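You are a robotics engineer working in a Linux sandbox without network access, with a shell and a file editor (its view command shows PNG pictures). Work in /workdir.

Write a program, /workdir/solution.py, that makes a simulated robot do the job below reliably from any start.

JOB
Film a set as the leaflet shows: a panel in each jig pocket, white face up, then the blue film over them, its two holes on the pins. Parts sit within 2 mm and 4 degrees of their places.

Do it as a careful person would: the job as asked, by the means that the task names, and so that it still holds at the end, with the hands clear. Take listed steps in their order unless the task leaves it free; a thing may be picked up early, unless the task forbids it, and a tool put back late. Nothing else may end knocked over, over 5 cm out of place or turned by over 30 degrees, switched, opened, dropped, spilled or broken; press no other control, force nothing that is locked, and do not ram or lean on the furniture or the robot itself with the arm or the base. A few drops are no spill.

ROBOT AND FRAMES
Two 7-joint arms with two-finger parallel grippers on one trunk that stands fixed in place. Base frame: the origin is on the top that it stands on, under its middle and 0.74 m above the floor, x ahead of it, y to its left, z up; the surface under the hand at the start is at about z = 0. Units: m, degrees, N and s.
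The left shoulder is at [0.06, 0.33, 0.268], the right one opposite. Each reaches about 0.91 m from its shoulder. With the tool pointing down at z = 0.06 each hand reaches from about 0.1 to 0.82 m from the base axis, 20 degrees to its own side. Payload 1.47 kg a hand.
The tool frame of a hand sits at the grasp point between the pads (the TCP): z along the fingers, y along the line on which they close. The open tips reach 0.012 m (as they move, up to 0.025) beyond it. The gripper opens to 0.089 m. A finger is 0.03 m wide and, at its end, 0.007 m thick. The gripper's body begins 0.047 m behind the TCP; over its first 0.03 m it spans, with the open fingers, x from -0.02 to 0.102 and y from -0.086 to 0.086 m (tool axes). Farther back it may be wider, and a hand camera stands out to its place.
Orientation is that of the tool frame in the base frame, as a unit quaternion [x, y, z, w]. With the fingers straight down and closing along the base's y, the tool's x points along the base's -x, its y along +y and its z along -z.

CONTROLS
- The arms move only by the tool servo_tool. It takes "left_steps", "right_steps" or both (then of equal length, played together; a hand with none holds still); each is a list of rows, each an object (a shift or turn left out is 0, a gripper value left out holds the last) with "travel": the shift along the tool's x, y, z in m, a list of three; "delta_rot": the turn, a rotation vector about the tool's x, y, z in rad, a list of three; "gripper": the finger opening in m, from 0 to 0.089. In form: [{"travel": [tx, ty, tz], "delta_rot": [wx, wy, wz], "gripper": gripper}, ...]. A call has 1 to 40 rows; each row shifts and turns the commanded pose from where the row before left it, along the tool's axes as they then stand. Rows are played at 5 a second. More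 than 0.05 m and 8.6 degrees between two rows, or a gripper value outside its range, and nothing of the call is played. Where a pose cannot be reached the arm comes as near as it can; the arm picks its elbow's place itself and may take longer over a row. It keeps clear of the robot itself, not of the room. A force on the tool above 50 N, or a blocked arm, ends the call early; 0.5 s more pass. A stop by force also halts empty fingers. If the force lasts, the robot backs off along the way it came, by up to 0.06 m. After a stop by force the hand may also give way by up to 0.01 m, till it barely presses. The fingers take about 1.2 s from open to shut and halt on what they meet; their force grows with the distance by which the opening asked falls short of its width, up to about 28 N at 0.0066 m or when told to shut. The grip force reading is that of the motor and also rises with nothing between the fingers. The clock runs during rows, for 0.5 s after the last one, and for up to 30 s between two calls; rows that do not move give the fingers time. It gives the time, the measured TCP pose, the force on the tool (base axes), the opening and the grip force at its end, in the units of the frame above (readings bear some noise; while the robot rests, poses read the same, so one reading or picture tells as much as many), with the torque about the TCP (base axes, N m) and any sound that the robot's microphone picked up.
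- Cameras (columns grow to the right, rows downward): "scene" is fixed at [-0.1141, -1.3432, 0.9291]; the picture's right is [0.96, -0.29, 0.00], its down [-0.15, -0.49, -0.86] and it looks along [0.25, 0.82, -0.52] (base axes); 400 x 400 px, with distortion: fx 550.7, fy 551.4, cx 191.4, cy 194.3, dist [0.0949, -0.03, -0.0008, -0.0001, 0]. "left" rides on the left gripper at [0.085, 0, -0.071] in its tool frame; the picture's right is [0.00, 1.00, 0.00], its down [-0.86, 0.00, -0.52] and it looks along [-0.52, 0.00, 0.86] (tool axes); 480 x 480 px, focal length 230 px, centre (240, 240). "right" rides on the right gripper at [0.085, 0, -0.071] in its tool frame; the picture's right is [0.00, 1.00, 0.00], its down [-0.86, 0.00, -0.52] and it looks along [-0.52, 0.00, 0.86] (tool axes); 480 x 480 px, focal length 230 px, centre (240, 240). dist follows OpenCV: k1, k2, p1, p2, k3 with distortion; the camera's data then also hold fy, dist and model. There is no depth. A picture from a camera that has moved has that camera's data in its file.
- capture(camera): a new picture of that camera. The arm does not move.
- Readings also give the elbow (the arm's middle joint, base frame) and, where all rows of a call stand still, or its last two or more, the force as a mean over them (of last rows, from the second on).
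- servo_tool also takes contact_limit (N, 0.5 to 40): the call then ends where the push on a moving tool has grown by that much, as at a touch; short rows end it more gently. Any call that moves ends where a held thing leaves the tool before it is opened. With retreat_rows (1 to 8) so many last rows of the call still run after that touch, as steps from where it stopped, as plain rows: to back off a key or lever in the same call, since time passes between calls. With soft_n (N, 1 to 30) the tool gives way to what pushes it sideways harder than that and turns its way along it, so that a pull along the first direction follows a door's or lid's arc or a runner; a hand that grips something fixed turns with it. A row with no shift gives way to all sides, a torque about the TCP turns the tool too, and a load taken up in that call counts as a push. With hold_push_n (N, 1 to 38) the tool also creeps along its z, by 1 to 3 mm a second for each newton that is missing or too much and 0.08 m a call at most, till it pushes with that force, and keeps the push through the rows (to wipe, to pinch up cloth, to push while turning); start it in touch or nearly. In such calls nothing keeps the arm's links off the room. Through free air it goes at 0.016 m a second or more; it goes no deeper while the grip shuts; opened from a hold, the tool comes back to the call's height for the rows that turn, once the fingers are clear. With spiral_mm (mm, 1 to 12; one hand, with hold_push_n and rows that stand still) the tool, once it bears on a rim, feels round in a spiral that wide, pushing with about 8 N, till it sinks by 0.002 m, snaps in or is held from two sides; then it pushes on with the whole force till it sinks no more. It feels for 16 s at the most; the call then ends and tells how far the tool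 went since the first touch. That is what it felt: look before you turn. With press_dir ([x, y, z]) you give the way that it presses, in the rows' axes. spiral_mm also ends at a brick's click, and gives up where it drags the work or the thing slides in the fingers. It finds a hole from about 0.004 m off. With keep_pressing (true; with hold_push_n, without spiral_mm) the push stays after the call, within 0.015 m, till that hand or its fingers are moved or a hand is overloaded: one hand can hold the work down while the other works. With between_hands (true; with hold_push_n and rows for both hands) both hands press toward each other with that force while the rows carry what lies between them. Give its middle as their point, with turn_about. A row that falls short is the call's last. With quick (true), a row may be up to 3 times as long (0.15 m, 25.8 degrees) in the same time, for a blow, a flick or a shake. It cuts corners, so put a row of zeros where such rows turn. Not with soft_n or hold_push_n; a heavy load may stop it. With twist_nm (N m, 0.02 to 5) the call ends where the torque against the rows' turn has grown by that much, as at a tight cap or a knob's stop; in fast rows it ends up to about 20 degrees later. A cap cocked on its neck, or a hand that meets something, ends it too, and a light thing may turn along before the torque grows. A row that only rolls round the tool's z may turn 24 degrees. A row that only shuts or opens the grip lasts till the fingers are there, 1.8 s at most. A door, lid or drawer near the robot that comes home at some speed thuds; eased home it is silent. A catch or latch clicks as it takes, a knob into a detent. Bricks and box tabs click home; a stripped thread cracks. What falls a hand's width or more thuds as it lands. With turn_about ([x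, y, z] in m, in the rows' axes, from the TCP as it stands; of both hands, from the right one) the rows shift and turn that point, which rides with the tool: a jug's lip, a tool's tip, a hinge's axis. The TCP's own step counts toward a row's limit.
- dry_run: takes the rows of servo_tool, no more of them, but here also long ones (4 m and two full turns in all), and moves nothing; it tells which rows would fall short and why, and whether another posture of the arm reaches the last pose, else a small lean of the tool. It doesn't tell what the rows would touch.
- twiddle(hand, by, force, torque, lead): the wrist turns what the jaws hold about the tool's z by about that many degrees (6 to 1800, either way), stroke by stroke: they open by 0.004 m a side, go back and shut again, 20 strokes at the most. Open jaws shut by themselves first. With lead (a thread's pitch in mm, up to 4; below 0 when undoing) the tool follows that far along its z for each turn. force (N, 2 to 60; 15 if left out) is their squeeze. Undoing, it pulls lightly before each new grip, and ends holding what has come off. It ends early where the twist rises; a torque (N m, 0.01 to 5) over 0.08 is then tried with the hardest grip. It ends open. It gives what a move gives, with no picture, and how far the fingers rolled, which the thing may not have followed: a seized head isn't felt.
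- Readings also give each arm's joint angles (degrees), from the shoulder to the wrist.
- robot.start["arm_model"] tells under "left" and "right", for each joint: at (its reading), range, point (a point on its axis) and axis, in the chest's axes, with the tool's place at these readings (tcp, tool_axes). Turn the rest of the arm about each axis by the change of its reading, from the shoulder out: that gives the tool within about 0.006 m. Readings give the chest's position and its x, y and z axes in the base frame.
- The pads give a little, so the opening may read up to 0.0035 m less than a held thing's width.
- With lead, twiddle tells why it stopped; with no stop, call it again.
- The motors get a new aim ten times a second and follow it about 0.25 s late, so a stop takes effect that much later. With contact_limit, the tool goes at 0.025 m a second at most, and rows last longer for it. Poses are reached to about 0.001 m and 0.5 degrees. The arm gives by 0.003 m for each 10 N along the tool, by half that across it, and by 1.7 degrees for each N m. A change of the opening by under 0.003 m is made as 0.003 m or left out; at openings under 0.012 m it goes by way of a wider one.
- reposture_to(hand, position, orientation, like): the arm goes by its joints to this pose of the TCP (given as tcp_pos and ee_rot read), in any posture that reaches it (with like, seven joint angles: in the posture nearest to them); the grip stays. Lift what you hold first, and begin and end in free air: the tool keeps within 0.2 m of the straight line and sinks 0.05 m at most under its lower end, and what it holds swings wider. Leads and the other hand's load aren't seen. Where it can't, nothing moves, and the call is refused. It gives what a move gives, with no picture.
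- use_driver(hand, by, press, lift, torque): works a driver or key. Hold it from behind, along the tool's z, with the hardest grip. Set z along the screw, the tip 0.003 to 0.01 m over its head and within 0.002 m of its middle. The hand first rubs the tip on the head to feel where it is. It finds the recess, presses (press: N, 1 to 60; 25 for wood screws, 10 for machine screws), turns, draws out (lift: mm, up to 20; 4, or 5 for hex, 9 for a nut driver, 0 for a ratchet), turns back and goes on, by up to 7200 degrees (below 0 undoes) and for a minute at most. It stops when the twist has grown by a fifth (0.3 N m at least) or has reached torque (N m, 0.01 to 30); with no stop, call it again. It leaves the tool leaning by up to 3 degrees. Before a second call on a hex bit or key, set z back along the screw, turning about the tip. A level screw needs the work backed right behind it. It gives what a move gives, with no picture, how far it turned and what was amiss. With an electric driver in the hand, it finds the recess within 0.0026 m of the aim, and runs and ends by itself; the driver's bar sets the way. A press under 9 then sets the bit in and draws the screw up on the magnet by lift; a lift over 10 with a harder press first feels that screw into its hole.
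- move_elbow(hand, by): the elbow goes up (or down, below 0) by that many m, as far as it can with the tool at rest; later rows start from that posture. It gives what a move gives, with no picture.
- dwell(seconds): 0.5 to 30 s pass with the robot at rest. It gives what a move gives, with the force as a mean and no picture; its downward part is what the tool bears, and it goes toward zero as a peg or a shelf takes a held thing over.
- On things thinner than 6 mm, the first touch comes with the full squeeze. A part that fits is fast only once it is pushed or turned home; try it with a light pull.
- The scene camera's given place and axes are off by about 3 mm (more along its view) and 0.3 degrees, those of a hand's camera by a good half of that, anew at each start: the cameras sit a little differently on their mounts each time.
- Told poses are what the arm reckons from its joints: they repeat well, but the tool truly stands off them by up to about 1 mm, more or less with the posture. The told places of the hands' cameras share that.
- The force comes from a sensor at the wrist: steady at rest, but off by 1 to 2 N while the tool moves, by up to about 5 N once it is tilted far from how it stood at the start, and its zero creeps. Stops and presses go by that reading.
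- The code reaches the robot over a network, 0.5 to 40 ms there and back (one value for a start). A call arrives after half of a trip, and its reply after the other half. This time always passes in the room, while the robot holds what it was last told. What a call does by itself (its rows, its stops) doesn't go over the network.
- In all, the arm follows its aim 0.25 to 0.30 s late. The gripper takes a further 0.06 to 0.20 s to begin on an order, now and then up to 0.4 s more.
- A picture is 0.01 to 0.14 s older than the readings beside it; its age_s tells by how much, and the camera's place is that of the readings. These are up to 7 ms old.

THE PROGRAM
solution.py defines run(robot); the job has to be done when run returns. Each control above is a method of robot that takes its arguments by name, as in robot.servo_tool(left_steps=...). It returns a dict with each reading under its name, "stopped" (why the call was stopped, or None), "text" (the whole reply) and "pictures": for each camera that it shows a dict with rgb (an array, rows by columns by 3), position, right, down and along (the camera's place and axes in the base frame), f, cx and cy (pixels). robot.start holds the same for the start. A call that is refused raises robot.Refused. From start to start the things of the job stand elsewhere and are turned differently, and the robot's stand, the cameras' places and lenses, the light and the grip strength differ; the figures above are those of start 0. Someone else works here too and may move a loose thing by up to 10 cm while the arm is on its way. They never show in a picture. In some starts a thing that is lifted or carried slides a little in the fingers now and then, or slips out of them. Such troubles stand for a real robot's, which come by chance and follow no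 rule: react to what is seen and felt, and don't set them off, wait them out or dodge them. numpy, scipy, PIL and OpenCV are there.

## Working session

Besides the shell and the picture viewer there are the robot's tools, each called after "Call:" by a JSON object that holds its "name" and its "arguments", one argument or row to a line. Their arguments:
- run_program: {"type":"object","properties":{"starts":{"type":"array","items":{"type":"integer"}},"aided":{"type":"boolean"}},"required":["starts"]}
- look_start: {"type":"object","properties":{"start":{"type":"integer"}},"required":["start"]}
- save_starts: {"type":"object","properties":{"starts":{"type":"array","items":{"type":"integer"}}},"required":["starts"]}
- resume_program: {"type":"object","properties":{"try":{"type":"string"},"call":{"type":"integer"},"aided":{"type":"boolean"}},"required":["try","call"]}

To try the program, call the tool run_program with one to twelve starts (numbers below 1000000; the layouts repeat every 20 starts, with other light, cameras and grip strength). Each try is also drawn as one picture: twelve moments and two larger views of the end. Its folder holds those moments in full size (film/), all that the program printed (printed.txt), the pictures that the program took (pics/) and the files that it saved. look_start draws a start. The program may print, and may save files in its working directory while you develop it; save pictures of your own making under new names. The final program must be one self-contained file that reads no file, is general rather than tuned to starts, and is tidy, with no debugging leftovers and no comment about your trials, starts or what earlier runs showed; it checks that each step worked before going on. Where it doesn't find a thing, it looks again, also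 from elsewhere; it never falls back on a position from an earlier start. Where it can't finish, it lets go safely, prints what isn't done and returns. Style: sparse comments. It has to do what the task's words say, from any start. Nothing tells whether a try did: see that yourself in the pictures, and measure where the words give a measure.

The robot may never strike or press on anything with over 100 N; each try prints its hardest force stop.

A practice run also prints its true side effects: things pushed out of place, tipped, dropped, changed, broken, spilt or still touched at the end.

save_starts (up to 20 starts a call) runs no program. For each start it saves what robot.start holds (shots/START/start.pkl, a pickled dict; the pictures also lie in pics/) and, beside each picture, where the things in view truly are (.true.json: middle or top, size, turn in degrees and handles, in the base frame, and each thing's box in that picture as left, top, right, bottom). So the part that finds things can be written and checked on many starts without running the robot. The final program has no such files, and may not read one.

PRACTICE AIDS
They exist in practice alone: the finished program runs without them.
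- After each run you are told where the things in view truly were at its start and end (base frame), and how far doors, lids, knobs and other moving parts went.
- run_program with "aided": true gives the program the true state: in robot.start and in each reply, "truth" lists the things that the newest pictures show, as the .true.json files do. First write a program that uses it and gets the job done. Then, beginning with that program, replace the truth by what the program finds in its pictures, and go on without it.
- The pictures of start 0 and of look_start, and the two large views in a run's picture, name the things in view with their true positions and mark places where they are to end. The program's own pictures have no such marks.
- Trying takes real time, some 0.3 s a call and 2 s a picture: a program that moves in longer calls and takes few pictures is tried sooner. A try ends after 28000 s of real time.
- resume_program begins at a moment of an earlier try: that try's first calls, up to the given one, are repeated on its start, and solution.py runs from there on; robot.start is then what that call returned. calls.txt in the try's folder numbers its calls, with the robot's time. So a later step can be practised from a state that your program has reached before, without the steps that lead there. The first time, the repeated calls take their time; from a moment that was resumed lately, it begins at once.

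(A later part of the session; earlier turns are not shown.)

```bash
cd /workdir && cat build.sh && wc -l parts/*.py && cat parts/view.py parts/jig.py
```

```text
cat parts/{view,jig,film,motion,rec,panels,sheet,setup}.py $1 > solution.py; cat parts/{view,jig,film,motion}.py > lib.py; python -c "import solution"
   29 parts/base0.py
  132 parts/film.py
  138 parts/jig.py
  190 parts/motion.py
  203 parts/panels.py
   34 parts/rec.py
   76 parts/setup.py
  345 parts/sheet.py
  148 parts/view.py
 1295 total
"""Lays six light panels into the jig's pockets, then the blue film over them on the jig's pins."""
import itertools
from collections import namedtuple

import cv2
import numpy as np
from scipy.ndimage import gaussian_filter1d
from scipy.optimize import least_squares
from scipy.spatial.transform import Rotation as Rot

UP = np.array([0.0, 0.0, 1.0])
CAMERA_PLACE = np.array([0.085, 0.0, -0.071])
CAMERA_AXES = np.array([[0, 1, 0], [-0.8563, 0, -0.5165], [-0.5165, 0, 0.8563]])


def turn(yaw):
    return Rot.from_euler('z', yaw, degrees=True)


def down(yaw=0.0, pitch=0.0, roll=0.0):
    """Tool orientation with the fingers down; at yaw 0 the camera is on the robot's side."""
    return turn(yaw) * Rot.from_quat([0, 1, 0, 0]) * Rot.from_euler('YX', [pitch, roll], degrees=True)


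def wrap(angle, period=360.0):
    return (angle + period / 2) % period - period / 2


def attitude(pose):
    """A pose is (x, y, z, yaw), with two tilts after that if the thing isn't level."""
    return Rot.from_euler('ZYX', [*pose[3:], 0, 0][:3], degrees=True)


def place(pose, points):
    return attitude(pose).apply(points) + np.asarray(pose[:3])


def pose_of(position, rot):
    return np.concatenate([position, rot.as_euler('ZYX', degrees=True)])


def tip_reach(opening):
    """How far the fingertips stand out beyond the TCP."""
    return np.sqrt(0.0539 ** 2 - (opening / 2 - 0.0095) ** 2) - 0.0287


def box_corners(xs, ys, zs):
    return np.array([[x, y, z] for x in xs for y in ys for z in zs], float)


class View:
    """A hand camera's picture. `mount` is how far the camera truly sits off its told place, in its own axes."""

    def __init__(self, pic, tool, opening, mount):
        self.rgb = np.ascontiguousarray(pic['rgb'][:, :, :3])
        self.grey = self.rgb.min(axis=2).astype(np.float32)
        _, green, blue = cv2.split(cv2.GaussianBlur(self.rgb.astype(np.float32), (0, 0), 0.7))
        self.blue = np.clip((blue - green) / (blue + 10), 0.02, 0.18) / 0.16 - 0.125
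        self.f, self.centre = pic['f'], np.array([pic['cx'], pic['cy']]) - 0.5
        self.axes = np.array([pic['right'], pic['down'], pic['along']], float)
        self.pos = pic['position'] + mount @ self.axes
        self.tcp, self.rot = tool
        self.free = self.unhidden(opening)

    def project(self, points):
        local = (np.asarray(points) - self.pos) @ self.axes.T
        return self.centre + self.f * local[..., :2] / np.maximum(local[..., 2:], 1e-4)

    def ray(self, pixel):
        flat = (np.asarray(pixel, float) - self.centre) / self.f
        return np.concatenate([flat, np.ones_like(flat[..., :1])], axis=-1) @ self.axes

    def on_plane(self, pixel, z):
        ray = self.ray(pixel)
        return self.pos + ray * (z - self.pos[2]) / np.minimum(ray[..., 2:], -1e-3)

    def outline(self, points):
        """Mask of the pixels that the convex hull of some points covers."""
        mask = np.zeros(self.grey.shape, np.uint8)
        hull = cv2.convexHull(np.clip(self.project(points), -5000, 5000).round().astype(np.int32))
        return cv2.fillConvexPoly(mask, hull, 1) > 0

    def unhidden(self, opening):
        half, tip = opening / 2, tip_reach(opening)
        hidden = np.zeros(self.grey.shape, bool)
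        hidden[392:] = True
        for side in (-1, 1):
            for ys, zs in (((half - 0.003, half + 0.010), (tip - 0.05, tip + 0.002)),
                           ((half - 0.003, half + 0.016), (tip - 0.05, tip - 0.015)),
                           ((half - 0.003, half + 0.024), (tip - 0.06, tip - 0.035)),
                           ((half, 0.09), (tip - 0.075, tip - 0.055))):
                part = box_corners((-0.017, 0.018), side * np.array(ys), zs)
                hidden |= self.outline(self.tcp + self.rot.apply(part))
        return (~hidden).astype(np.float32)

    def sample(self, image, points):
        pixels = self.project(points).astype(np.float32)
        return cv2.remap(image, pixels[..., 0], pixels[..., 1], cv2.INTER_LINEAR)


class Grid:
    """A level raster in the base frame: rows run along its x, columns along its y."""

    def __init__(self, pose, half, cell):
        self.pose, self.cell = np.array(pose, float), cell
        self.middle = np.round(np.array(half) / cell)
        rows, cols = np.indices((2 * self.middle + 1).astype(int))
        self.points = self.at(rows.ravel(), cols.ravel()).reshape(*rows.shape, 3)

    def at(self, row, col):
        return place(self.pose, np.stack([row - self.middle[0], col - self.middle[1], 0 * row], axis=-1) * self.cell)


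def edge_pixels(view, points, along):
    """Pixels of points on edges, and the picture's direction across each edge."""
    pixels = view.project(points)
    tangent = view.project(points + along * 0.001) - pixels
    return pixels, tangent[:, ::-1] * [1, -1] / (np.linalg.norm(tangent, axis=1, keepdims=True) + 1e-9)


def find_edges(view, image, points, normals, reach, least, free=None):
    """Seeks a fall in brightness along each normal: which have one, its pixel and its direction there."""
    count = 31
    offsets = np.linspace(-reach, reach, count)
    lines = points[:, None] + normals[:, None] * offsets[None, :, None]
    along = np.cross(normals, UP)[:, None] * 0.0008
    profile = np.mean([view.sample(image, lines + k * along) for k in (-1, 0, 1)], axis=0)
    seen = view.sample(view.free if free is None else free, lines).min(axis=1) > 0.99
    fall = -gaussian_filter1d(profile, 1.5, axis=1, order=1, mode='nearest')
    peak = fall.argmax(axis=1)
    weight = np.maximum(fall - 0.5 * fall.max(axis=1, keepdims=True), 0) + 1e-9
    weight *= np.abs(np.arange(count) - peak[:, None]) <= 6
    found = points + normals * (weight @ offsets / weight.sum(axis=1))[:, None]
    good = seen & (peak > 1) & (peak < count - 2) & (profile[:, :4].mean(axis=1) - profile[:, -4:].mean(axis=1) > least)
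    return good, *edge_pixels(view, found, np.cross(normals, UP))


def rectangle_edges(half_x, half_y, margin, spacing):
    """Points along the four sides of a level rectangle, with their outward normals."""
    points, normals = [], []
    for axis, (out, length) in enumerate(((half_x, half_y), (half_y, half_x))):
        for side in (-1, 1):
            for s in np.linspace(margin - length, length - margin, int(2 * (length - margin) / spacing) + 1):
                point, normal = np.zeros(3), np.zeros(3)
                point[axis], point[1 - axis], normal[axis] = side * out, s, side
                points.append(point)
                normals.append(normal)
    return np.array(points), np.array(normals)


# The jig: x runs away from the robot, z from the table. Each pocket is two lipped blocks.
POCKETS = np.array([[x, y, 0.015] for x in (0.056, 0.0, -0.056) for y in (0.0465, -0.0465)])
PLATE_TOP, FLOOR, LIP = 0.006, 0.012, 0.0144
BLOCK = (0.0225, 0.014)
PANEL_WIDTH, PANEL_LENGTH, FACE = 0.038, 0.077, (0.0179, 0.0374)


def jig_edges():
    points, normals, tops = [], [], []
    for pocket in POCKETS:
        for side in (-1, 1):
            p, n = rectangle_edges(*BLOCK, 0.004, 0.004)
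            points.append(p + [pocket[0], pocket[1] + side * 2 * BLOCK[1], 0])
            normals.append(n)
            tops.append(np.where(n[:, 1] == -side, FLOOR, LIP))
    return np.concatenate(points), np.concatenate(normals), np.concatenate(tops)


def match(grid, image, seen, template):
    """Best correlation of a template with the seen part of a raster, and where its middle then lies."""
    def total(values, weights):
        return cv2.filter2D(values * seen, -1, weights.astype(np.float32), borderType=cv2.BORDER_CONSTANT)

    whole = np.ones_like(template)
    count = np.maximum(total(1, whole), 1)
    mean, level = total(image, whole) / count, total(1, template) / count
    spread = (total(image ** 2, whole) / count - mean ** 2) * (total(1, template ** 2) / count - level ** 2)
    score = (total(image, template) / count - mean * level) / np.sqrt(np.maximum(spread, 1e-4)) * count / whole.size
    row, col = np.unravel_index(score.argmax(), score.shape)
    return score[row, col], grid.at(row, col)


def mosaic(views, grid, channel):
    """Mean of a channel of some views on a raster, and where any of them sees it."""
    weights = [(view.sample(view.free, grid.points) > 0.99).astype(np.float32) for view in views]
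    total = sum(view.sample(channel(view), grid.points) * w for view, w in zip(views, weights))
    return total / np.maximum(sum(weights), 1), np.minimum(sum(weights), 1)


def spot_jig(view):
    """Rough pose of the jig from the pattern of its pale blocks, with the score of that pattern."""
    best = (-1, None)
    brightness = np.log(view.rgb[:, :, 2].astype(np.float32) + 20)
    u, v = np.meshgrid(np.arange(-44, 45) * 0.002, np.arange(-48, 49) * 0.002, indexing='ij')
    off_u, off_v = (np.abs(wrap(u, 0.056)), np.abs(np.abs(np.abs(v) - 0.0465) - 0.028))
    template = 1.0 * ((off_u < BLOCK[0]) & (off_v < BLOCK[1]))
    for yaw in sorted(range(-24, 25, 4), key=abs):
        grid = Grid((0.32, -0.03, FLOOR, yaw), (0.3, 0.45), 0.002)
        image, seen = mosaic([view], grid, lambda view: brightness)
        score, middle = match(grid, image, seen, template)
        if score > best[0]:
            best = (score, np.array([middle[0], middle[1], 0.0, yaw]))
    return best


def fit_jig(view, pose, reaches=(0.003, 0.002), hidden=None):
    """The jig's pose as this view has it, or None."""
    points, normals, tops = jig_edges()
    free = view.free if hidden is None else view.free * ~hidden
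    pose = np.array(pose, float)
    for reach in reaches:
        outward = turn(pose[3]).apply(normals)
        facing = ((view.pos - place(pose, points)) * outward).sum(axis=1) > 0
        points[:, 2] = np.where(facing, PLATE_TOP, tops)
        good, pixels, across = find_edges(view, view.grey, place(pose, points), outward, reach, 18, free)
        if min((good & (normals[:, axis] != 0)).sum() for axis in (0, 1)) < 15:
            return None
        fit = least_squares(lambda q: ((view.project(place(q, points[good])) - pixels[good]) * across[good]).sum(axis=1),
                            pose, loss='cauchy', f_scale=0.4, x_scale=[0.001, 0.001, 0.001, 1])
        pose = fit.x
    return pose if np.median(np.abs(fit.fun)) < 0.6 and abs(pose[2]) < 0.008 else None


def spot_panels(view, middle, half):
    """Poses of the white panel faces in a patch of the table."""
    grid = Grid((middle[0], middle[1], POCKETS[0, 2], 0), half, 0.001)
    image, seen = mosaic([view], grid, lambda view: view.grey)
    found = []
    for level in (0.62, 0.8, 0.9):
        white = ((image > level * np.percentile(image[seen > 0], 99)) & (seen > 0)).astype(np.uint8)
        white = cv2.morphologyEx(white, cv2.MORPH_OPEN, np.ones((5, 5), np.uint8))
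        for contour in cv2.findContours(white, cv2.RETR_EXTERNAL, cv2.CHAIN_APPROX_SIMPLE)[0]:
            (col, row), (width, length), angle = cv2.minAreaRect(contour)
            if width > length:
                width, length, angle = length, width, angle + 90
            if 30 < width < 45 and 64 < length < 86 and cv2.contourArea(contour) > 0.85 * width * length:
                pose = np.append(grid.at(row, col), wrap(90 - angle, 180))
                if all(np.linalg.norm(pose[:2] - other[:2]) > 0.02 for other in found):
                    found.append(pose)
    return found


def face_edges(view, points, normals, along, reach):
    """The first step down in brightness on the way out over a panel's rim."""
    step, lag = np.linalg.norm(points.mean(axis=0) - view.pos) / view.f / 3, 8
    offsets = np.arange(-reach - lag * step, reach, step)
    lines = points[:, None] + normals[:, None] * offsets[None, :, None]
    profile = np.mean([view.sample(view.grey, lines + k * 3 * step * along[:, None]) for k in range(-3, 4)], axis=0) + 1
    margin = profile[:, lag:] / profile[:, :-lag] - 0.91
    first, rows = (margin < 0).argmax(axis=1), np.arange(len(points))
    before, after = margin[rows, first - 1], margin[rows, first]
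    found = points + normals * (offsets[lag + first] + step * after / np.maximum(before - after, 1e-6))[:, None]
    return first > 0, *edge_pixels(view, found, along)


def fit_face(view, pose, reaches, firm):
    """Pose of a panel's white face, or None; `firm` weighs the height given, per mm."""
    points, normals = rectangle_edges(*FACE, 0.004, 0.002)
    given = np.array([*pose, 0, 0][:6], float)
    q = np.append(given, 0.0)
    for reach in reaches:
        rot = attitude(q[:6])
        good, pixels, across = face_edges(view, place(q[:6], points), rot.apply(normals), rot.apply(np.cross(normals, UP)), reach)
        if good.sum() < 30:
            return None

        def misfit(q):
            error = view.project(place(q[:6], points[good] + normals[good] * q[6])) - pixels[good]
            return np.concatenate([(error * across[good]).sum(axis=1),
                                   [(q[2] - given[2]) * 1000 * firm, q[6] * 3000], (q[4:6] - given[4:]) * 0.1])

        fit = least_squares(misfit, q, loss='soft_l1' if reach > 0.004 else 'cauchy', f_scale=0.5,
                            x_scale=[0.001, 0.001, 0.001, 1, 1, 1, 0.001])
        q = fit.x
    close = np.zeros(len(points), bool)
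    close[good] = np.abs(fit.fun[:-4]) < 0.9
    sides = sorted(close[(normals == side).all(axis=1)].mean() for side in np.unique(normals, axis=0))
    middle = view.sample(view.grey, place(q[:6], np.outer(np.linspace(-0.033, 0.033, 17), [0, 1, 0]))[None])[0]
    even = np.abs(np.diff(np.log(middle + 1))).max() < 0.3
    return q[:6] if sides[0] > 0.25 and sides[1] > 0.4 and even else None


def fit_panel(view, pose, firm=0.15):
    """Seeks a panel close to a pose first, so that a pocket's rim isn't taken for its own."""
    fit = fit_face(view, pose, (0.003, 0.002, 0.0012), firm)
    return fit_face(view, pose, (0.011, 0.005, 0.003, 0.0015), firm) if fit is None else fit
```

```bash
cd /workdir && cat parts/film.py parts/motion.py parts/rec.py
```

```text
# The film: it has the jig's axes when it lies right, with a tab and a hole at each end.
FILM = (0.080, 0.106)
HOLE = np.array([-0.056, 0.098, 0.0])
RING = 0.006
GLARE = 235
FLAP = np.array([0.008, -0.0055, 0.0])  # from a tab's foot to the middle of its grey flap on the film


def end_of(film, side):
    return np.append(place(film, [0, side * FILM[1], 0]), film[3])


def spot_film(views, middle, half):
    """Rough pose of the film, up to half a turn, and how well its shape matches. Glare moves between views."""
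    best = (-1, None)
    grid = Grid((middle[0], middle[1], 0.005, 0), (half, half), 0.004)
    seen = [view.sample(view.free, grid.points) > 0.99 for view in views]
    blue = np.max([view.sample(view.blue, grid.points) * free for view, free in zip(views, seen)], axis=0)
    u, v = np.meshgrid(*[np.arange(-38, 39) * 0.004] * 2, indexing='ij')
    for yaw in range(-90, 90, 4):
        cos, sin = np.cos(np.radians(yaw)), np.sin(np.radians(yaw))
        out = np.maximum(np.abs(cos * u + sin * v) - FILM[0], np.abs(cos * v - sin * u) - FILM[1])
        template = np.where(out < 0, 1.0, -1.0 * (out < 0.02)) / (out < 0).sum()
        score = cv2.filter2D(blue, -1, template, borderType=cv2.BORDER_CONSTANT)
        row, col = np.unravel_index(score.argmax(), score.shape)
        if score[row, col] > best[0]:
            best = (score[row, col], np.append(grid.at(row, col), yaw))
    return best


def fit_outline(views, pose, points, normals, reaches, firm):
    """Fits points of the film's rim to the ends of the blue. Gives the pose and which points agree with it."""
    given, pose = pose[2], np.array(pose, float)
    for reach in reaches:
        edges = [find_edges(view, view.blue, place(pose, points), attitude(pose).apply(normals), reach, 0.3) for view in views]

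        def errors(q):
            return [((view.project(place(q, points)) - pixels) * across).sum(axis=1) * good
                    for view, (good, pixels, across) in zip(views, edges)]

        pose = least_squares(lambda q: np.append(errors(q), (q[2] - given) * 1000 * firm), pose,
                             loss='soft_l1' if reach > 0.007 else 'cauchy', x_scale=[0.001, 0.001, 0.001, 1]).x
    return pose, np.any([good & (np.abs(error) < 2.5) for error, (good, _, _) in zip(errors(pose), edges)], axis=0)


def fit_end(views, end, side):
    """Pose of the foot of one tab, from the film's rim around it, or None."""
    points, normals = rectangle_edges(*FILM, 0.006, 0.003)
    points[:, 1] -= side * FILM[1]
    keep = (np.abs(points[:, 1]) < 0.06) & (np.abs(points[:, 0]) > 0.022)
    pose, agree = fit_outline(views, end, points[keep], normals[keep], (0.009, 0.005), 0.3)
    shares = [agree[normals[keep] @ way > 0.5].mean() for way in ([0, side, 0], [1, 0, 0], [-1, 0, 0])]
    return pose if shares[0] > 0.35 and max(shares[1:]) > 0.35 else None


def spot_flap(view, middle, yaw, side):
    """Where near a point a tab's grey flap makes a notch in the blue, or None."""
    u, v = np.meshgrid(np.arange(-44, 45) * 0.0005, np.arange(-20, 21) * 0.0005 * side, indexing='ij')
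    band = (v > -0.0055) & (v < 0.002)
    grid = Grid((*middle, yaw), (0.047, 0.04), 0.0005)
    film = view.sample(np.maximum(view.blue, (view.grey > GLARE) | (view.free < 1)), grid.points)
    flap, *around = [cv2.filter2D(film, -1, part / part.sum())[44:-44, 20:-20]
                     for part in (band & (np.abs(u) < 0.016), band & (u >= 0.016), band & (u <= -0.016), v <= -0.0055)]
    score = (np.mean(around, axis=0) + np.min(around, axis=0)) / 2 - flap
    row, col = np.unravel_index(score.argmax(), score.shape)
    return grid.at(row + 44, col + 20) if score[row, col] > 0.5 else None


def fit_flap(views, end, side):
    """Corrects the place of a tab's foot by crossing the lines of sight to its flap, and tells if two views agree on it."""
    middle = place(end, FLAP * [1, side, 1])
    for _ in range(3):
        sights = [(view, spot_flap(view, middle, end[3], side)) for view in views]
        sights = [(view, (spot - view.pos) / np.linalg.norm(spot - view.pos)) for view, spot in sights if spot is not None][-2:]
        if not sights:
            return end, False
        across = [np.eye(3) - np.outer(ray, ray) for _, ray in sights]
        eyes = [plane @ view.pos for plane, (view, _) in zip(across, sights)]
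        middle = np.linalg.solve(sum(across) + 1e-5 * np.eye(3), sum(eyes) + 1e-5 * middle)
    agree = len(sights) == 2 and np.linalg.norm(across[0] @ middle - eyes[0]) < 0.002
    last = sights[-1][0]
    foot = last.on_plane(last.project(middle), max(middle[2], 0.001)) - turn(end[3]).apply(FLAP * [1, side, 1])
    return (np.append(foot, end[3]), agree) if np.linalg.norm(foot - end[:3]) < 0.04 and foot[2] < 0.045 else (end, False)


def spot_ring(view, centre, half):
    """Where near a point a pale ring stands out best from blue all round it, and by how much."""
    grid = Grid((*centre, 0), (half + 0.01, half + 0.01), 0.0005)
    image = view.sample(np.log(view.grey + 20), grid.points)
    u, v = np.meshgrid(*[np.arange(-20, 21) * 0.0005] * 2, indexing='ij')
    radius, sector = np.hypot(u, v), (np.arctan2(v, u) // (np.pi / 3)) % 6
    scores = []
    for k in range(6):
        inner, outer = [(radius > low) & (radius < high) & (sector == k) for low, high in ((0.0035, 0.0055), (0.0068, 0.009))]
        scores.append(cv2.filter2D(image, -1, inner / inner.sum() - outer / outer.sum())[20:-20, 20:-20])
    score = np.sort(scores, axis=0)[:3].mean(axis=0) * (view.sample(view.free, grid.points)[20:-20, 20:-20] > 0.99)
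    row, col = np.unravel_index(score.argmax(), score.shape)
    return score[row, col], grid.at(row + 20, col + 20)


def read_film(views, rough):
    """The film's pose, with its holes' side told apart, or None."""
    film, agree = fit_outline(views, rough, *rectangle_edges(*FILM, 0.008, 0.005), (0.016, 0.008, 0.005), 0.3)
    turns = [film + [0, 0, 0, yaw] for yaw in (0, 180)]
    scores = [sum(max(spot_ring(view, place(pose, HOLE * [1, side, 1]), 0.009)[0] for view in views) for side in (1, -1))
              for pose in turns]
    if agree.mean() < 0.4 or abs(scores[0] - scores[1]) < 0.15:
        return None
    film[3] = wrap(turns[int(scores[1] > scores[0])][3])
    return film


def fit_ring(view, centre):
    """Middle of the white ring round a hole, its depth judged by its width, and how squashed it looks; or None."""
    found = spot_ring(view, centre, 0.014)[1]
    angles = np.radians(np.arange(0, 360, 10))
    normals = np.stack([np.cos(angles), np.sin(angles), 0 * angles], axis=1)
    ring = np.append(found, 0.0)

    def rim(q):
        return q[:3] + RING * normals * [1 - q[3], 1, 1]

    for reach in (0.002, 0.0015):
        good, pixels, across = find_edges(view, view.grey, rim(ring), normals, reach, 15)
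        if good.sum() < 23:
            return None
        fit = least_squares(lambda q: np.append(((view.project(rim(q)) - pixels) * across).sum(axis=1)[good], (q[2] - centre[2]) * 20),
                            ring, loss='cauchy', f_scale=0.3, x_scale=[0.001, 0.001, 0.001, 0.1])
        ring = fit.x
    return ring if np.median(np.abs(fit.fun)) < 0.22 else None


SHOULDER = {'left': np.array([0.06, 0.33]), 'right': np.array([0.06, -0.33])}
SIDE = {'left': 1, 'right': -1}
OTHER = {'left': 'right', 'right': 'left'}
SHOULDER_HEIGHT = 0.268
FLANGE = 0.247  # from the TCP back to the wrist
CLEAR = 0.31  # a hand this high passes over everything on the table


def excess(*terms):
    return sum(max(term, 0) ** 2 for term in terms)


def polar(hand, position):
    dx, dy = position[:2] - SHOULDER[hand]
    return np.hypot(dx, dy), np.degrees(np.arctan2(dy, dx))


def heading(rot):
    across = rot.apply([0, 1, 0])
    return np.degrees(np.arctan2(-across[0], across[1]))


def within_reach(hand, position, rot):
    """The position, drawn towards the shoulder as far as it takes to keep the arm bent."""
    out = position - rot.apply([0, 0, FLANGE]) - [*SHOULDER[hand], SHOULDER_HEIGHT]
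    room = np.sqrt(0.68 ** 2 - out[2] ** 2) / np.linalg.norm(out[:2])
    return position - out * [1, 1, 0] * max(1 - room, 0)


def wrist(hand, position, yaw, near=0.0):
    """About what the last joint reads with the elbow up; past its range the elbow has to swing out."""
    return near + wrap(SIDE[hand] * (yaw - polar(hand, position)[1]) - 180 - near)


class Arms:
    """Moves the hands in the base frame, keeping track of the pose that each was last told."""

    def __init__(self, robot):
        self.robot, self.state = robot, robot.start
        self.aim = {hand: self.pose(hand) for hand in SIDE}
        self.mount = {hand: np.zeros(3) for hand in SIDE}
        self.fence, self.leaflet = 0.3, None

    def keep_off_leaflet(self, jig):
        """The leaflet stands somewhere in a strip behind the jig."""
        self.fence, self.leaflet = jig[0] + 0.03, jig[:2] + [0.14, 0]

    def strain(self, hand, position, rot, near=0.0):
        """How awkward a pose is for the arm, and how close it comes to the columns, the leaflet or the wall."""
        radius = np.linalg.norm(position - rot.apply([0, 0, FLANGE]) - [*SHOULDER[hand], SHOULDER_HEIGHT])
        parts = position, position + rot.apply(CAMERA_PLACE)
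        gap = min(min(np.linalg.norm(np.maximum([self.leaflet[0] - p[0], abs(p[1] - self.leaflet[1]) - 0.33], 0)), 0.78 - p[0])
                  for p in parts)
        column = min(polar(owner, p)[0] for owner in SIDE for p in parts)
        return excess((0.26 - radius) / 0.025, (radius - 0.64) / 0.03, (0.1 - gap) / 0.06, (0.16 - column) / 0.012,
                      (abs(wrist(hand, position, heading(rot), near)) - 170) / 15)

    def reached(self, hand, position):
        return np.linalg.norm(self.pose(hand)[0] - position) < 0.005

    def pose(self, hand):
        return np.array(self.state[hand + '_tcp_pos']), Rot.from_quat(self.state[hand + '_ee_rot'])

    def force(self, hand):
        return np.array(self.state[hand + '_force'])

    def opening(self, hand):
        return self.state[hand + '_gripper_width']

    def look(self, hand):
        return View(self.robot.capture(camera=hand)['pictures'][hand], self.pose(hand), self.opening(hand), self.mount[hand])

    def look_down(self, hand, spot, height, yaw, pitch=0):
        """A picture from that height which has the spot well clear of the fingers."""
        rot = down(yaw, pitch)
        ray = rot.apply(np.array([0, -0.3, 1]) @ CAMERA_AXES)
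        position = np.array([spot[0], spot[1], 0]) + ray * height / ray[2] - rot.apply(CAMERA_PLACE)
        self.swing(hand, within_reach(hand, position, rot), rot)
        return self.look(hand)

    def rows(self, hand, path):
        rows, (position, rot) = [], self.aim[hand]
        for next_position, next_rot in path:
            rows.append({'travel': rot.inv().apply(next_position - position).tolist(),
                         'delta_rot': (rot.inv() * next_rot).as_rotvec().tolist()})
            position, rot = next_position, next_rot
        return rows

    def play(self, paths, **options):
        """Follows a list of close poses for one hand or both. False if it was stopped or fell far short."""
        for first in range(0, len(next(iter(paths.values()))), 40):
            parts = {hand: path[first:first + 40] for hand, path in paths.items()}
            steps = {hand + '_steps': self.rows(hand, part) for hand, part in parts.items()}
            self.state = self.robot.servo_tool(**steps, **options)
            for hand, part in parts.items():
                self.update_aim(hand, *part[-1])
            if self.state['stopped'] or any(self.strayed(hand, *part[-1]) for hand, part in parts.items()):
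                return False
        return True

    def strayed(self, hand, position, rot):
        now, now_rot = self.pose(hand)
        return np.linalg.norm(now - position) > 0.01 or (now_rot.inv() * rot).magnitude() > 0.05

    def update_aim(self, hand, position, rot):
        now, now_rot = self.pose(hand)
        loaded = np.linalg.norm(self.force(hand)) > 2.5
        if self.state['stopped'] or self.strayed(hand, position, rot) or not (loaded or self.reached(hand, position)):
            self.aim[hand] = now, now_rot
        else:
            gain = 0.0 if loaded else 0.5
            self.aim[hand] = position + gain * (now - position), rot * Rot.from_rotvec(gain * (rot.inv() * now_rot).as_rotvec())

    def line(self, goals, step=0.04, **options):
        """Moves one hand or both straight to (position, orientation)."""
        spans = {hand: (np.asarray(position) - self.aim[hand][0], (self.aim[hand][1].inv() * rot).as_rotvec())
                 for hand, (position, rot) in goals.items()}
        count = int(max(max(np.linalg.norm(shift) / step, np.linalg.norm(spin) / 0.13) for shift, spin in spans.values())) + 1
        return self.play({hand: [(self.aim[hand][0] + shift * t, self.aim[hand][1] * Rot.from_rotvec(spin * t))
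                                 for t in np.arange(1, count + 1) / count]
                          for hand, (shift, spin) in spans.items()}, **options)

    def go(self, hand, position, rot, step=0.04, **options):
        return self.line({hand: (position, rot)}, step, **options)

    def shift(self, hand, by, step=0.04, **options):
        return self.go(hand, self.aim[hand][0] + by, self.aim[hand][1], step, **options)

    def rise(self, hand, height):
        position, rot = self.aim[hand]
        if position[2] < height - 0.003:
            self.go(hand, within_reach(hand, np.append(position[:2], height), rot), rot)

    def swing(self, hand, position, rot, step=0.04, near=None):
        """Moves round the shoulder and behind the fence, turning the way that the wrist has room for."""
        start, start_rot = self.aim[hand]
        joint = wrist(hand, start, heading(start_rot), self.state[hand + '_joint angles'][6])
        goal = wrist(hand, position, heading(rot), joint if near is None else near)
        if near is None and abs(goal) > 190:
            goal = wrap(goal)
        (r0, a0), (r1, a1) = polar(hand, start), polar(hand, position)
        spin = a1 - a0 + SIDE[hand] * (goal - joint)
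        lean = (start_rot.inv() * turn(-spin) * rot).as_rotvec()
        t = np.linspace(0, 1, 400)[:, None]
        angle = np.radians(a0 + t * (a1 - a0))
        radius = np.minimum(r0 + t * (r1 - r0), (max(self.fence, start[0], position[0]) - 0.06) / np.maximum(np.cos(angle), 0.01))
        points = np.hstack([SHOULDER[hand] + radius * np.hstack([np.cos(angle), np.sin(angle)]), start[2] + t * (position[2] - start[2])])
        effort = np.maximum(np.linalg.norm(np.diff(points, axis=0), axis=1) / step,
                            (np.radians(abs(spin)) + np.linalg.norm(lean)) / 399 / (3.2 * step)).cumsum()
        count = int(effort[-1]) + 1
        picks = np.minimum(np.searchsorted(effort, effort[-1] * np.arange(1, count + 1) / count) + 1, 399)
        return self.play({hand: [(points[i], turn(spin * t[i, 0]) * start_rot * Rot.from_rotvec(lean * t[i, 0])) for i in picks]})

    def settle(self, goals, within=0.0004, tries=5):
        """Repeats a move until the joints, which go in small jumps, leave the tools close to their poses."""
        for _ in range(tries):
            self.line(goals)
            if all(np.linalg.norm((self.pose(hand)[0] - position)[:2]) <= within for hand, (position, _) in goals.items()):
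                break

    def pull(self, shifts):
        """One small step of a pull that gives way sideways; False if it was stopped."""
        goals = {hand: (self.aim[hand][0] + shift, self.aim[hand][1]) for hand, shift in shifts.items()}
        self.state = self.robot.servo_tool(**{hand + '_steps': self.rows(hand, [goal]) for hand, goal in goals.items()})
        for hand, goal in goals.items():
            self.aim[hand] = self.pose(hand) if self.state['stopped'] else goal
        return not self.state['stopped']

    def grip(self, openings):
        self.state = self.robot.servo_tool(**{hand + '_steps': [{'gripper': width}, {}] for hand, width in openings.items()})

    def make_room(self, hand, rot, height):
        """Parks the other hand and raises this one, above the leaflet if it has far to turn."""
        far = abs(wrap(heading(rot) - heading(self.aim[hand][1]))) > 50
        self.rise(hand, CLEAR if far else height)
        self.park(OTHER[hand])

    def park(self, hand):
        position = np.array([0.22, 0.53 * SIDE[hand], CLEAR + 0.02])
        if np.linalg.norm(self.aim[hand][0] - position) < 0.01:
            return
        self.rise(hand, CLEAR if self.aim[hand][0][0] > self.fence else 0.15)
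        self.swing(hand, position, down(SIDE[hand] * 90))
        try:
            self.state = self.robot.move_elbow(hand=hand, by=0.3)
        except self.robot.Refused:
            pass
        self.aim[hand] = self.pose(hand)


import pickle, sys
_count = [0]
def _rec(self, hand):
    reply = self.robot.capture(camera=hand)
    pic = reply['pictures'][hand]
    f = sys._getframe(1)
    if f.f_code.co_name == 'look_down': f = f.f_back
    name = f'v{_count[0]:03d}_{hand}_{f.f_code.co_name}'
    _count[0] += 1
    pickle.dump((pic, self.opening(hand), self.mount[hand].copy(), self.pose(hand)), open(name + '.pkl', 'wb'))
    log('  [view]', name, 't=%.0f' % self.state['clock'])
    return View(pic, self.pose(hand), self.opening(hand), self.mount[hand])
Arms.look = _rec
_play = Arms.play
def _p(self, paths, **options):
    ok = _play(self, paths, **options)
    for hand, path in paths.items():
        err = np.linalg.norm(self.pose(hand)[0] - path[-1][0]); rerr = np.degrees((self.pose(hand)[1].inv() * path[-1][1]).magnitude())
        if (not ok and 'contact_limit' not in options) or (ok and (err > 0.004 or rerr > 2)):
            both('  [short]', hand, mm(path[-1][0]), round(err * 1000, 1), round(rerr, 1), (self.state['stopped'] or ' '.join(l[l.find('('):] for l in self.state['text'].split('\n') if 'out of reach' in l))[:90], self.state[hand + '_joint angles'])
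    if not ok and 'contact_limit' in options and 'changed by as much' not in (self.state['stopped'] or ''): both('  [stop]', self.state['stopped'])
    return ok
Arms.play = _p
np.set_printoptions(suppress=True, precision=2, linewidth=200)
def mm(p): return None if p is None else np.array(p) * ([1000, 1000, 1000, 1, 1, 1][:len(p)])
_log = open('log.txt', 'w')
def log(*a): print(*a, file=_log, flush=True)
VIEWS = False
_n = [0]
def both(*a):
    _n[0] += 1; log(*a)
    if _n[0] <= 4: print(*a)
```

```bash
cd /workdir && cat parts/panels.py parts/setup.py
```

```text
class Unfinished(Exception):
    """The job can't be carried on."""


Grip = namedtuple('Grip', 'hand yaw pitch width cost')
# Tilted, so that only the fingers' corners dip: they fit the gap in a pocket's side.
SIDE_GRIPS = [Grip(hand, yaw, pitch, PANEL_WIDTH, cost)
              for hand, yaw, pitch, cost in (('left', 90, 20, 0), ('left', -90, 20, 0.5), ('left', -90, 40, 2),
                                             ('right', -90, 20, 3), ('right', 90, 20, 4))]
# Only for fetching a panel from a place that no side grip reaches.
END_GRIPS = [Grip(hand, yaw, 45, PANEL_LENGTH, 6) for hand in SIDE for yaw in (0, 180)]


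def grip_on(panel, grip):
    rot = attitude(panel) * down(grip.yaw, grip.pitch)
    corner = place(panel, turn(grip.yaw).apply([0.00024 * (45 - grip.pitch), 0, -0.0065]))
    return corner - rot.apply([-0.015, 0, tip_reach(grip.width)]), rot


def tool_for(pose, held):
    rot = attitude(pose) * attitude(held).inv()
    return pose[:3] - rot.apply(held[:3]), rot


def sits_in(panel, jig, pocket, slack=1.0):
    if panel is None:
        return False
    off = attitude(jig).inv().apply(panel[:3] - place(jig, pocket))
    return (np.abs([*off[:2], wrap(panel[3] - jig[3], 180), *panel[4:]]) < slack * np.array([0.0012, 0.0013, 1.2, 2.0, 1.3])).all()


class Panels:
    """Puts a panel into each pocket, the far row first."""

    def __init__(self, arms, jig):
        self.arms, self.jig = arms, jig
        self.seated = [False] * len(POCKETS)
        self.misses = []

    def fill(self):
        """Ends with all panels seen seated. True if there was any to put in."""
        loose = []
        for turns in range(24):
            loose = loose or self.survey()
            if all(self.seated):
                return turns > 0
            if not loose:
                break
            index = self.seated.index(False)
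            pocket = np.append(place(self.jig, POCKETS[index]), self.jig[3])
            pick, grip = self.choose(loose, pocket)
            panel = loose.pop(pick)
            held = self.take(panel, grip)
            if held is None:
                self.misses.append((panel, grip))
            elif grip in END_GRIPS:
                lean = attitude(panel[:4]) * turn(grip.yaw)
                self.set_down(grip, held, np.append(panel[:3] + lean.apply([0.08, 0, 0]), panel[3]))
            elif self.carry(grip, held, pocket):
                self.seated[index] = self.seat(grip, held, POCKETS[index])
            else:
                self.misses += [(panel, grip)] * self.holds(grip)
                self.set_down(grip, held, panel[:4])
            if not self.seated[index] or all(self.seated):
                loose = []
        raise Unfinished(f'{self.seated.count(False)} of the pockets have no panel seated, and the film is not on')

    def choose(self, loose, pocket):
        """Which panel to take for a pocket, and how. Those lying on the jig come first."""
        def cost(panel, grip):
            ends = [panel[:4]] + [pocket] * (grip in SIDE_GRIPS)
            missed = sum(other == grip and np.linalg.norm(where[:2] - panel[:2]) < 0.02 for where, other in self.misses)
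            return grip.cost + 3 * missed + sum(self.arms.strain(grip.hand, *grip_on(pose, grip)) for pose in ends)

        def order(pick):
            distance = np.linalg.norm((loose[pick][:2] - pocket[:2]) * [2, 1])
            return distance + (grips[pick] in END_GRIPS) - 2 * (np.abs(loose[pick][:2] - self.jig[:2]).max() < 0.15)

        grips = [min(SIDE_GRIPS + END_GRIPS, key=lambda grip: cost(panel, grip)) for panel in loose]
        pick = min(range(len(loose)), key=order)
        log('choose', mm(loose[pick][:4]).round(), grips[pick], [round(float(cost(loose[pick], g)), 1) for g in SIDE_GRIPS + END_GRIPS])
        return pick, grips[pick]

    def survey(self):
        """Checks that the seated panels are still in, and gives the poses of the others."""
        arms = self.arms
        arms.make_room('left', down(90), 0.08)
        view = arms.look_down('left', self.jig, 0.21, 90, 10)
        jig = self.seen_jig(view)
        fits = [fit_panel(view, np.append(place(jig, pocket), jig[3])) for pocket in POCKETS]
        self.seated = [done and sits_in(fit, jig, pocket, 2.2) for done, fit, pocket in zip(self.seated, fits, POCKETS)]
        taken = [fit for fit, done in zip(fits, self.seated) if done]
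        loose = []

        def note(panels):
            for panel in panels:
                if panel is not None and all(np.linalg.norm(panel[:2] - other[:2]) > 0.015 for other in taken + loose):
                    loose.append(panel)

        note(fits + spot_panels(view, jig, (0.14, 0.16)))
        for offset, yaw in (((0, 0.26), 90), ((0, 0.12), 45), ((0, 0.38), 90), ((-0.1, 0.1), 135), ((0, -0.12), 90)):
            if len(taken) + len(loose) >= len(POCKETS):
                break
            spot = self.jig[:2] + offset
            note(spot_panels(arms.look_down('left', spot, 0.39, yaw), spot, (0.24, 0.24)))
        log('seated', self.seated, [mm(p[:4]).round() for p in loose])
        return loose

    def seen_jig(self, view, hidden=None):
        fit = fit_jig(view, self.jig, hidden=hidden)
        return fit if fit is not None and np.linalg.norm(fit[:2] - self.jig[:2]) < 0.003 else self.jig

    def holds(self, grip):
        return bool(abs(self.arms.opening(grip.hand) - grip.width) < 0.0025 and self.arms.state[grip.hand + '_gripper_force'] > 4)

    def let_go(self, grip):
        self.arms.grip({grip.hand: grip.width + 0.009})
        self.arms.shift(grip.hand, UP * 0.028, 0.015)

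    def take(self, panel, grip):
        """Lifts a panel. Gives its pose in the tool's frame, or None."""
        arms, hand = self.arms, grip.hand
        arms.make_room(hand, grip_on(panel, grip)[1], 0.06)
        if abs(arms.opening(hand) - grip.width - 0.009) > 0.003:
            arms.grip({hand: grip.width + 0.009})
        for _ in range(3):
            position, rot = grip_on(panel[:4], grip)
            position[2] = max(position[2], 0.037) + 0.026
            if arms.aim[hand][0][2] > 0.12:
                arms.swing(hand, np.append(position[:2], arms.aim[hand][0][2]), rot)
            arms.go(hand, position, rot)
            view = arms.look(hand)
            guesses = [panel] + [p for p in spot_panels(view, panel, (0.07, 0.08)) if np.linalg.norm(p[:2] - panel[:2]) < 0.025]
            fit = next((fit for fit in (fit_panel(view, guess, firm=0.05) for guess in guesses) if fit is not None), None)
            log('panel', mm(panel), '->', mm(fit))
            if fit is None or not arms.reached(hand, position):
                return None
            fit[3] = panel[3] + wrap(fit[3] - panel[3], 180)
            steady = np.linalg.norm(fit[:3] - panel[:3]) < 0.007 and abs(fit[3] - panel[3]) < 5
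            panel = fit if np.abs(fit[4:]).max() > 2.5 else fit[:4]
            if steady:
                break
        position, rot = grip_on(panel, grip)
        arms.go(hand, position + UP * 0.011, rot)
        if arms.reached(hand, position + UP * 0.011):
            arms.go(hand, position, rot, 0.001, contact_limit=2.5)
        log('  down', mm(arms.pose(hand)[0] - position), arms.force(hand))
        if np.linalg.norm(arms.pose(hand)[0] - position) < 0.0055:
            arms.grip({hand: grip.width - 0.004})
        if not self.holds(grip):
            self.let_go(grip)
            return None
        position, rot = arms.pose(hand)
        held = pose_of(rot.inv().apply(panel[:3] - position), rot.inv() * attitude(panel))
        arms.shift(hand, UP * (max(0.042, panel[2] + 0.012) - panel[2]), 0.012)
        return held

    def carry(self, grip, held, pose):
        """Brings the held panel over a pose. True if it got there."""
        position, rot = tool_for(pose, held)
        self.arms.swing(grip.hand, position + UP * 0.027, rot)
        if not self.holds(grip): both('  LOST')
        return self.holds(grip) and self.arms.reached(grip.hand, position + UP * 0.027)

    def set_down(self, grip, held, pose):
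        if self.holds(grip):
            self.carry(grip, held, pose)
        if self.holds(grip):
            self.arms.shift(grip.hand, -UP * 0.045, 0.002, contact_limit=2.0)
        self.let_go(grip)

    def seat(self, grip, held, pocket):
        """Centres the held panel over a pocket, lowers it till it touches and lets go. True if it then sits."""
        arms, jig, hand = self.arms, self.jig, grip.hand
        for height in (0.027, 0.006, 0.006, 0.006):
            position, rot = tool_for(np.append(place(jig, pocket), jig[3]), held)
            if height < 0.01:
                arms.settle({hand: (position + UP * height, rot)}, 0.0005, 4)
            if not self.holds(grip):
                both('  LOST')
                self.let_go(grip)
                return False
            view = arms.look(hand)
            panel = fit_panel(view, pose_of(view.tcp + view.rot.apply(held[:3]), view.rot * attitude(held)), firm=0.3)
            if panel is None:
                both('  no fit in hand')
                continue
            jig = self.seen_jig(view, view.outline(place(panel, box_corners((-0.022, 0.022), (-0.042, 0.042), (0, -0.003)))))
            held = pose_of(view.rot.inv().apply(panel[:3] - view.tcp), view.rot.inv() * attitude(panel))
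            off = panel[:2] - place(jig, pocket)[:2]
            log('  held', mm(held), 'off', mm(off), panel[3:] , 'jig', mm(jig))
            if height < 0.01 and np.abs(off).max() < 0.0007 and abs(panel[3] - jig[3]) < 0.7:
                break
        arms.go(hand, position - UP * 0.003, rot, 0.0005, contact_limit=2.0)
        log('  touch', mm(arms.pose(hand)[0] - position))
        self.let_go(grip)
        view = arms.look(hand)
        jig = self.seen_jig(view)
        panel = fit_panel(view, np.append(place(jig, pocket), jig[3]))
        log('  placed', None if panel is None else (mm(panel[:3] - place(jig, pocket)), panel[3:]), sits_in(panel, jig, pocket))
        return sits_in(panel, jig, pocket)


def find_jig(arms):
    for spot, yaw in (((0.32, -0.03), 0), ((0.32, -0.15), 45), ((0.32, 0.1), 45)):
        score, jig = spot_jig(arms.look_down('left', spot, 0.42, yaw, 15))
        log('jig', score, mm(jig))
        if score > 0.45:
            return jig
    raise Unfinished('the jig was not found')


def calibrate(arms, hand, jig, yaws):
    """Sets a camera's mount from views of the jig at different turns of the hand, and gives the jig's pose."""
    axes, fits = [], []
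    for yaw in yaws:
        view = arms.look_down(hand, jig[:2] + [0.02, 0], 0.18, yaw, 15)
        fit = fit_jig(view, jig, (0.007, 0.004, 0.002))
        log('cal', mm(fit))
        if fit is not None:
            axes.append(view.axes)
            fits.append(fit)
    if len(fits) < 2:
        raise Unfinished('the jig is not clearly seen')
    terms = np.concatenate([np.hstack([np.eye(3)[:, :2], -a.T]) for a in axes])
    solution = np.linalg.lstsq(terms, np.concatenate([fit[:3] for fit in fits]), rcond=None)[0]
    arms.mount[hand] += solution[2:]
    log('mount', mm(solution[2:]), mm(solution[:2]))
    return np.array([*solution[:2], 0, np.mean([fit[3] for fit in fits])])


def find_pin(arms, hand, jig):
    """Where a hand's camera has its pin from the pose in which that hand will hold the film."""
    position, rot = both_tabs(jig + [0, 0, 0.04, 0], SPAN)[hand]
    arms.swing(hand, position + UP * 0.04, rot, near=-150)
    arms.settle({hand: (position, rot)}, 0.001, 2)
    seen = fit_jig(arms.look(hand), jig)
    log('pin', mm(seen))
    return place(jig if seen is None else seen, HOLE * [1, SIDE[hand], 1])


def do_job(arms):
    for hand in SIDE:
        arms.rise(hand, CLEAR + 0.02)
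    for hand in SIDE:
        arms.park(hand)
    jig = find_jig(arms)
    arms.keep_off_leaflet(jig)
    film = Film(arms, jig)
    film.make_ready(panels_in=False)
    pins = {}
    for hand in ('right', 'left'):
        arms.park(OTHER[hand])
        film.jig = jig = calibrate(arms, hand, jig, (SIDE[hand] * 90, 0))
        pins[hand] = find_pin(arms, hand, jig)
    pickle.dump((arms.mount, jig, pins), open('state.pkl', 'wb'))
    panels = Panels(arms, jig)
    panels.fill()
    for attempt in range(5):
        moved = film.make_ready(panels_in=True)
        if (moved or attempt) and not film.nearly_on() and panels.fill():
            film.make_ready(panels_in=True)
        if film.put_on(pins):
            return
    raise Unfinished('the film is not on the pins')


def run(robot):
    arms = Arms(robot)
    try:
        do_job(arms)
        print('Done: six panels are seated and the film lies on both pins.')
    except Unfinished as reason:
        print('Not done:', reason)
    for hand in SIDE:
        arms.park(hand)
    log('end', [mm(arms.pose(h)[0]).round() for h in SIDE])
```

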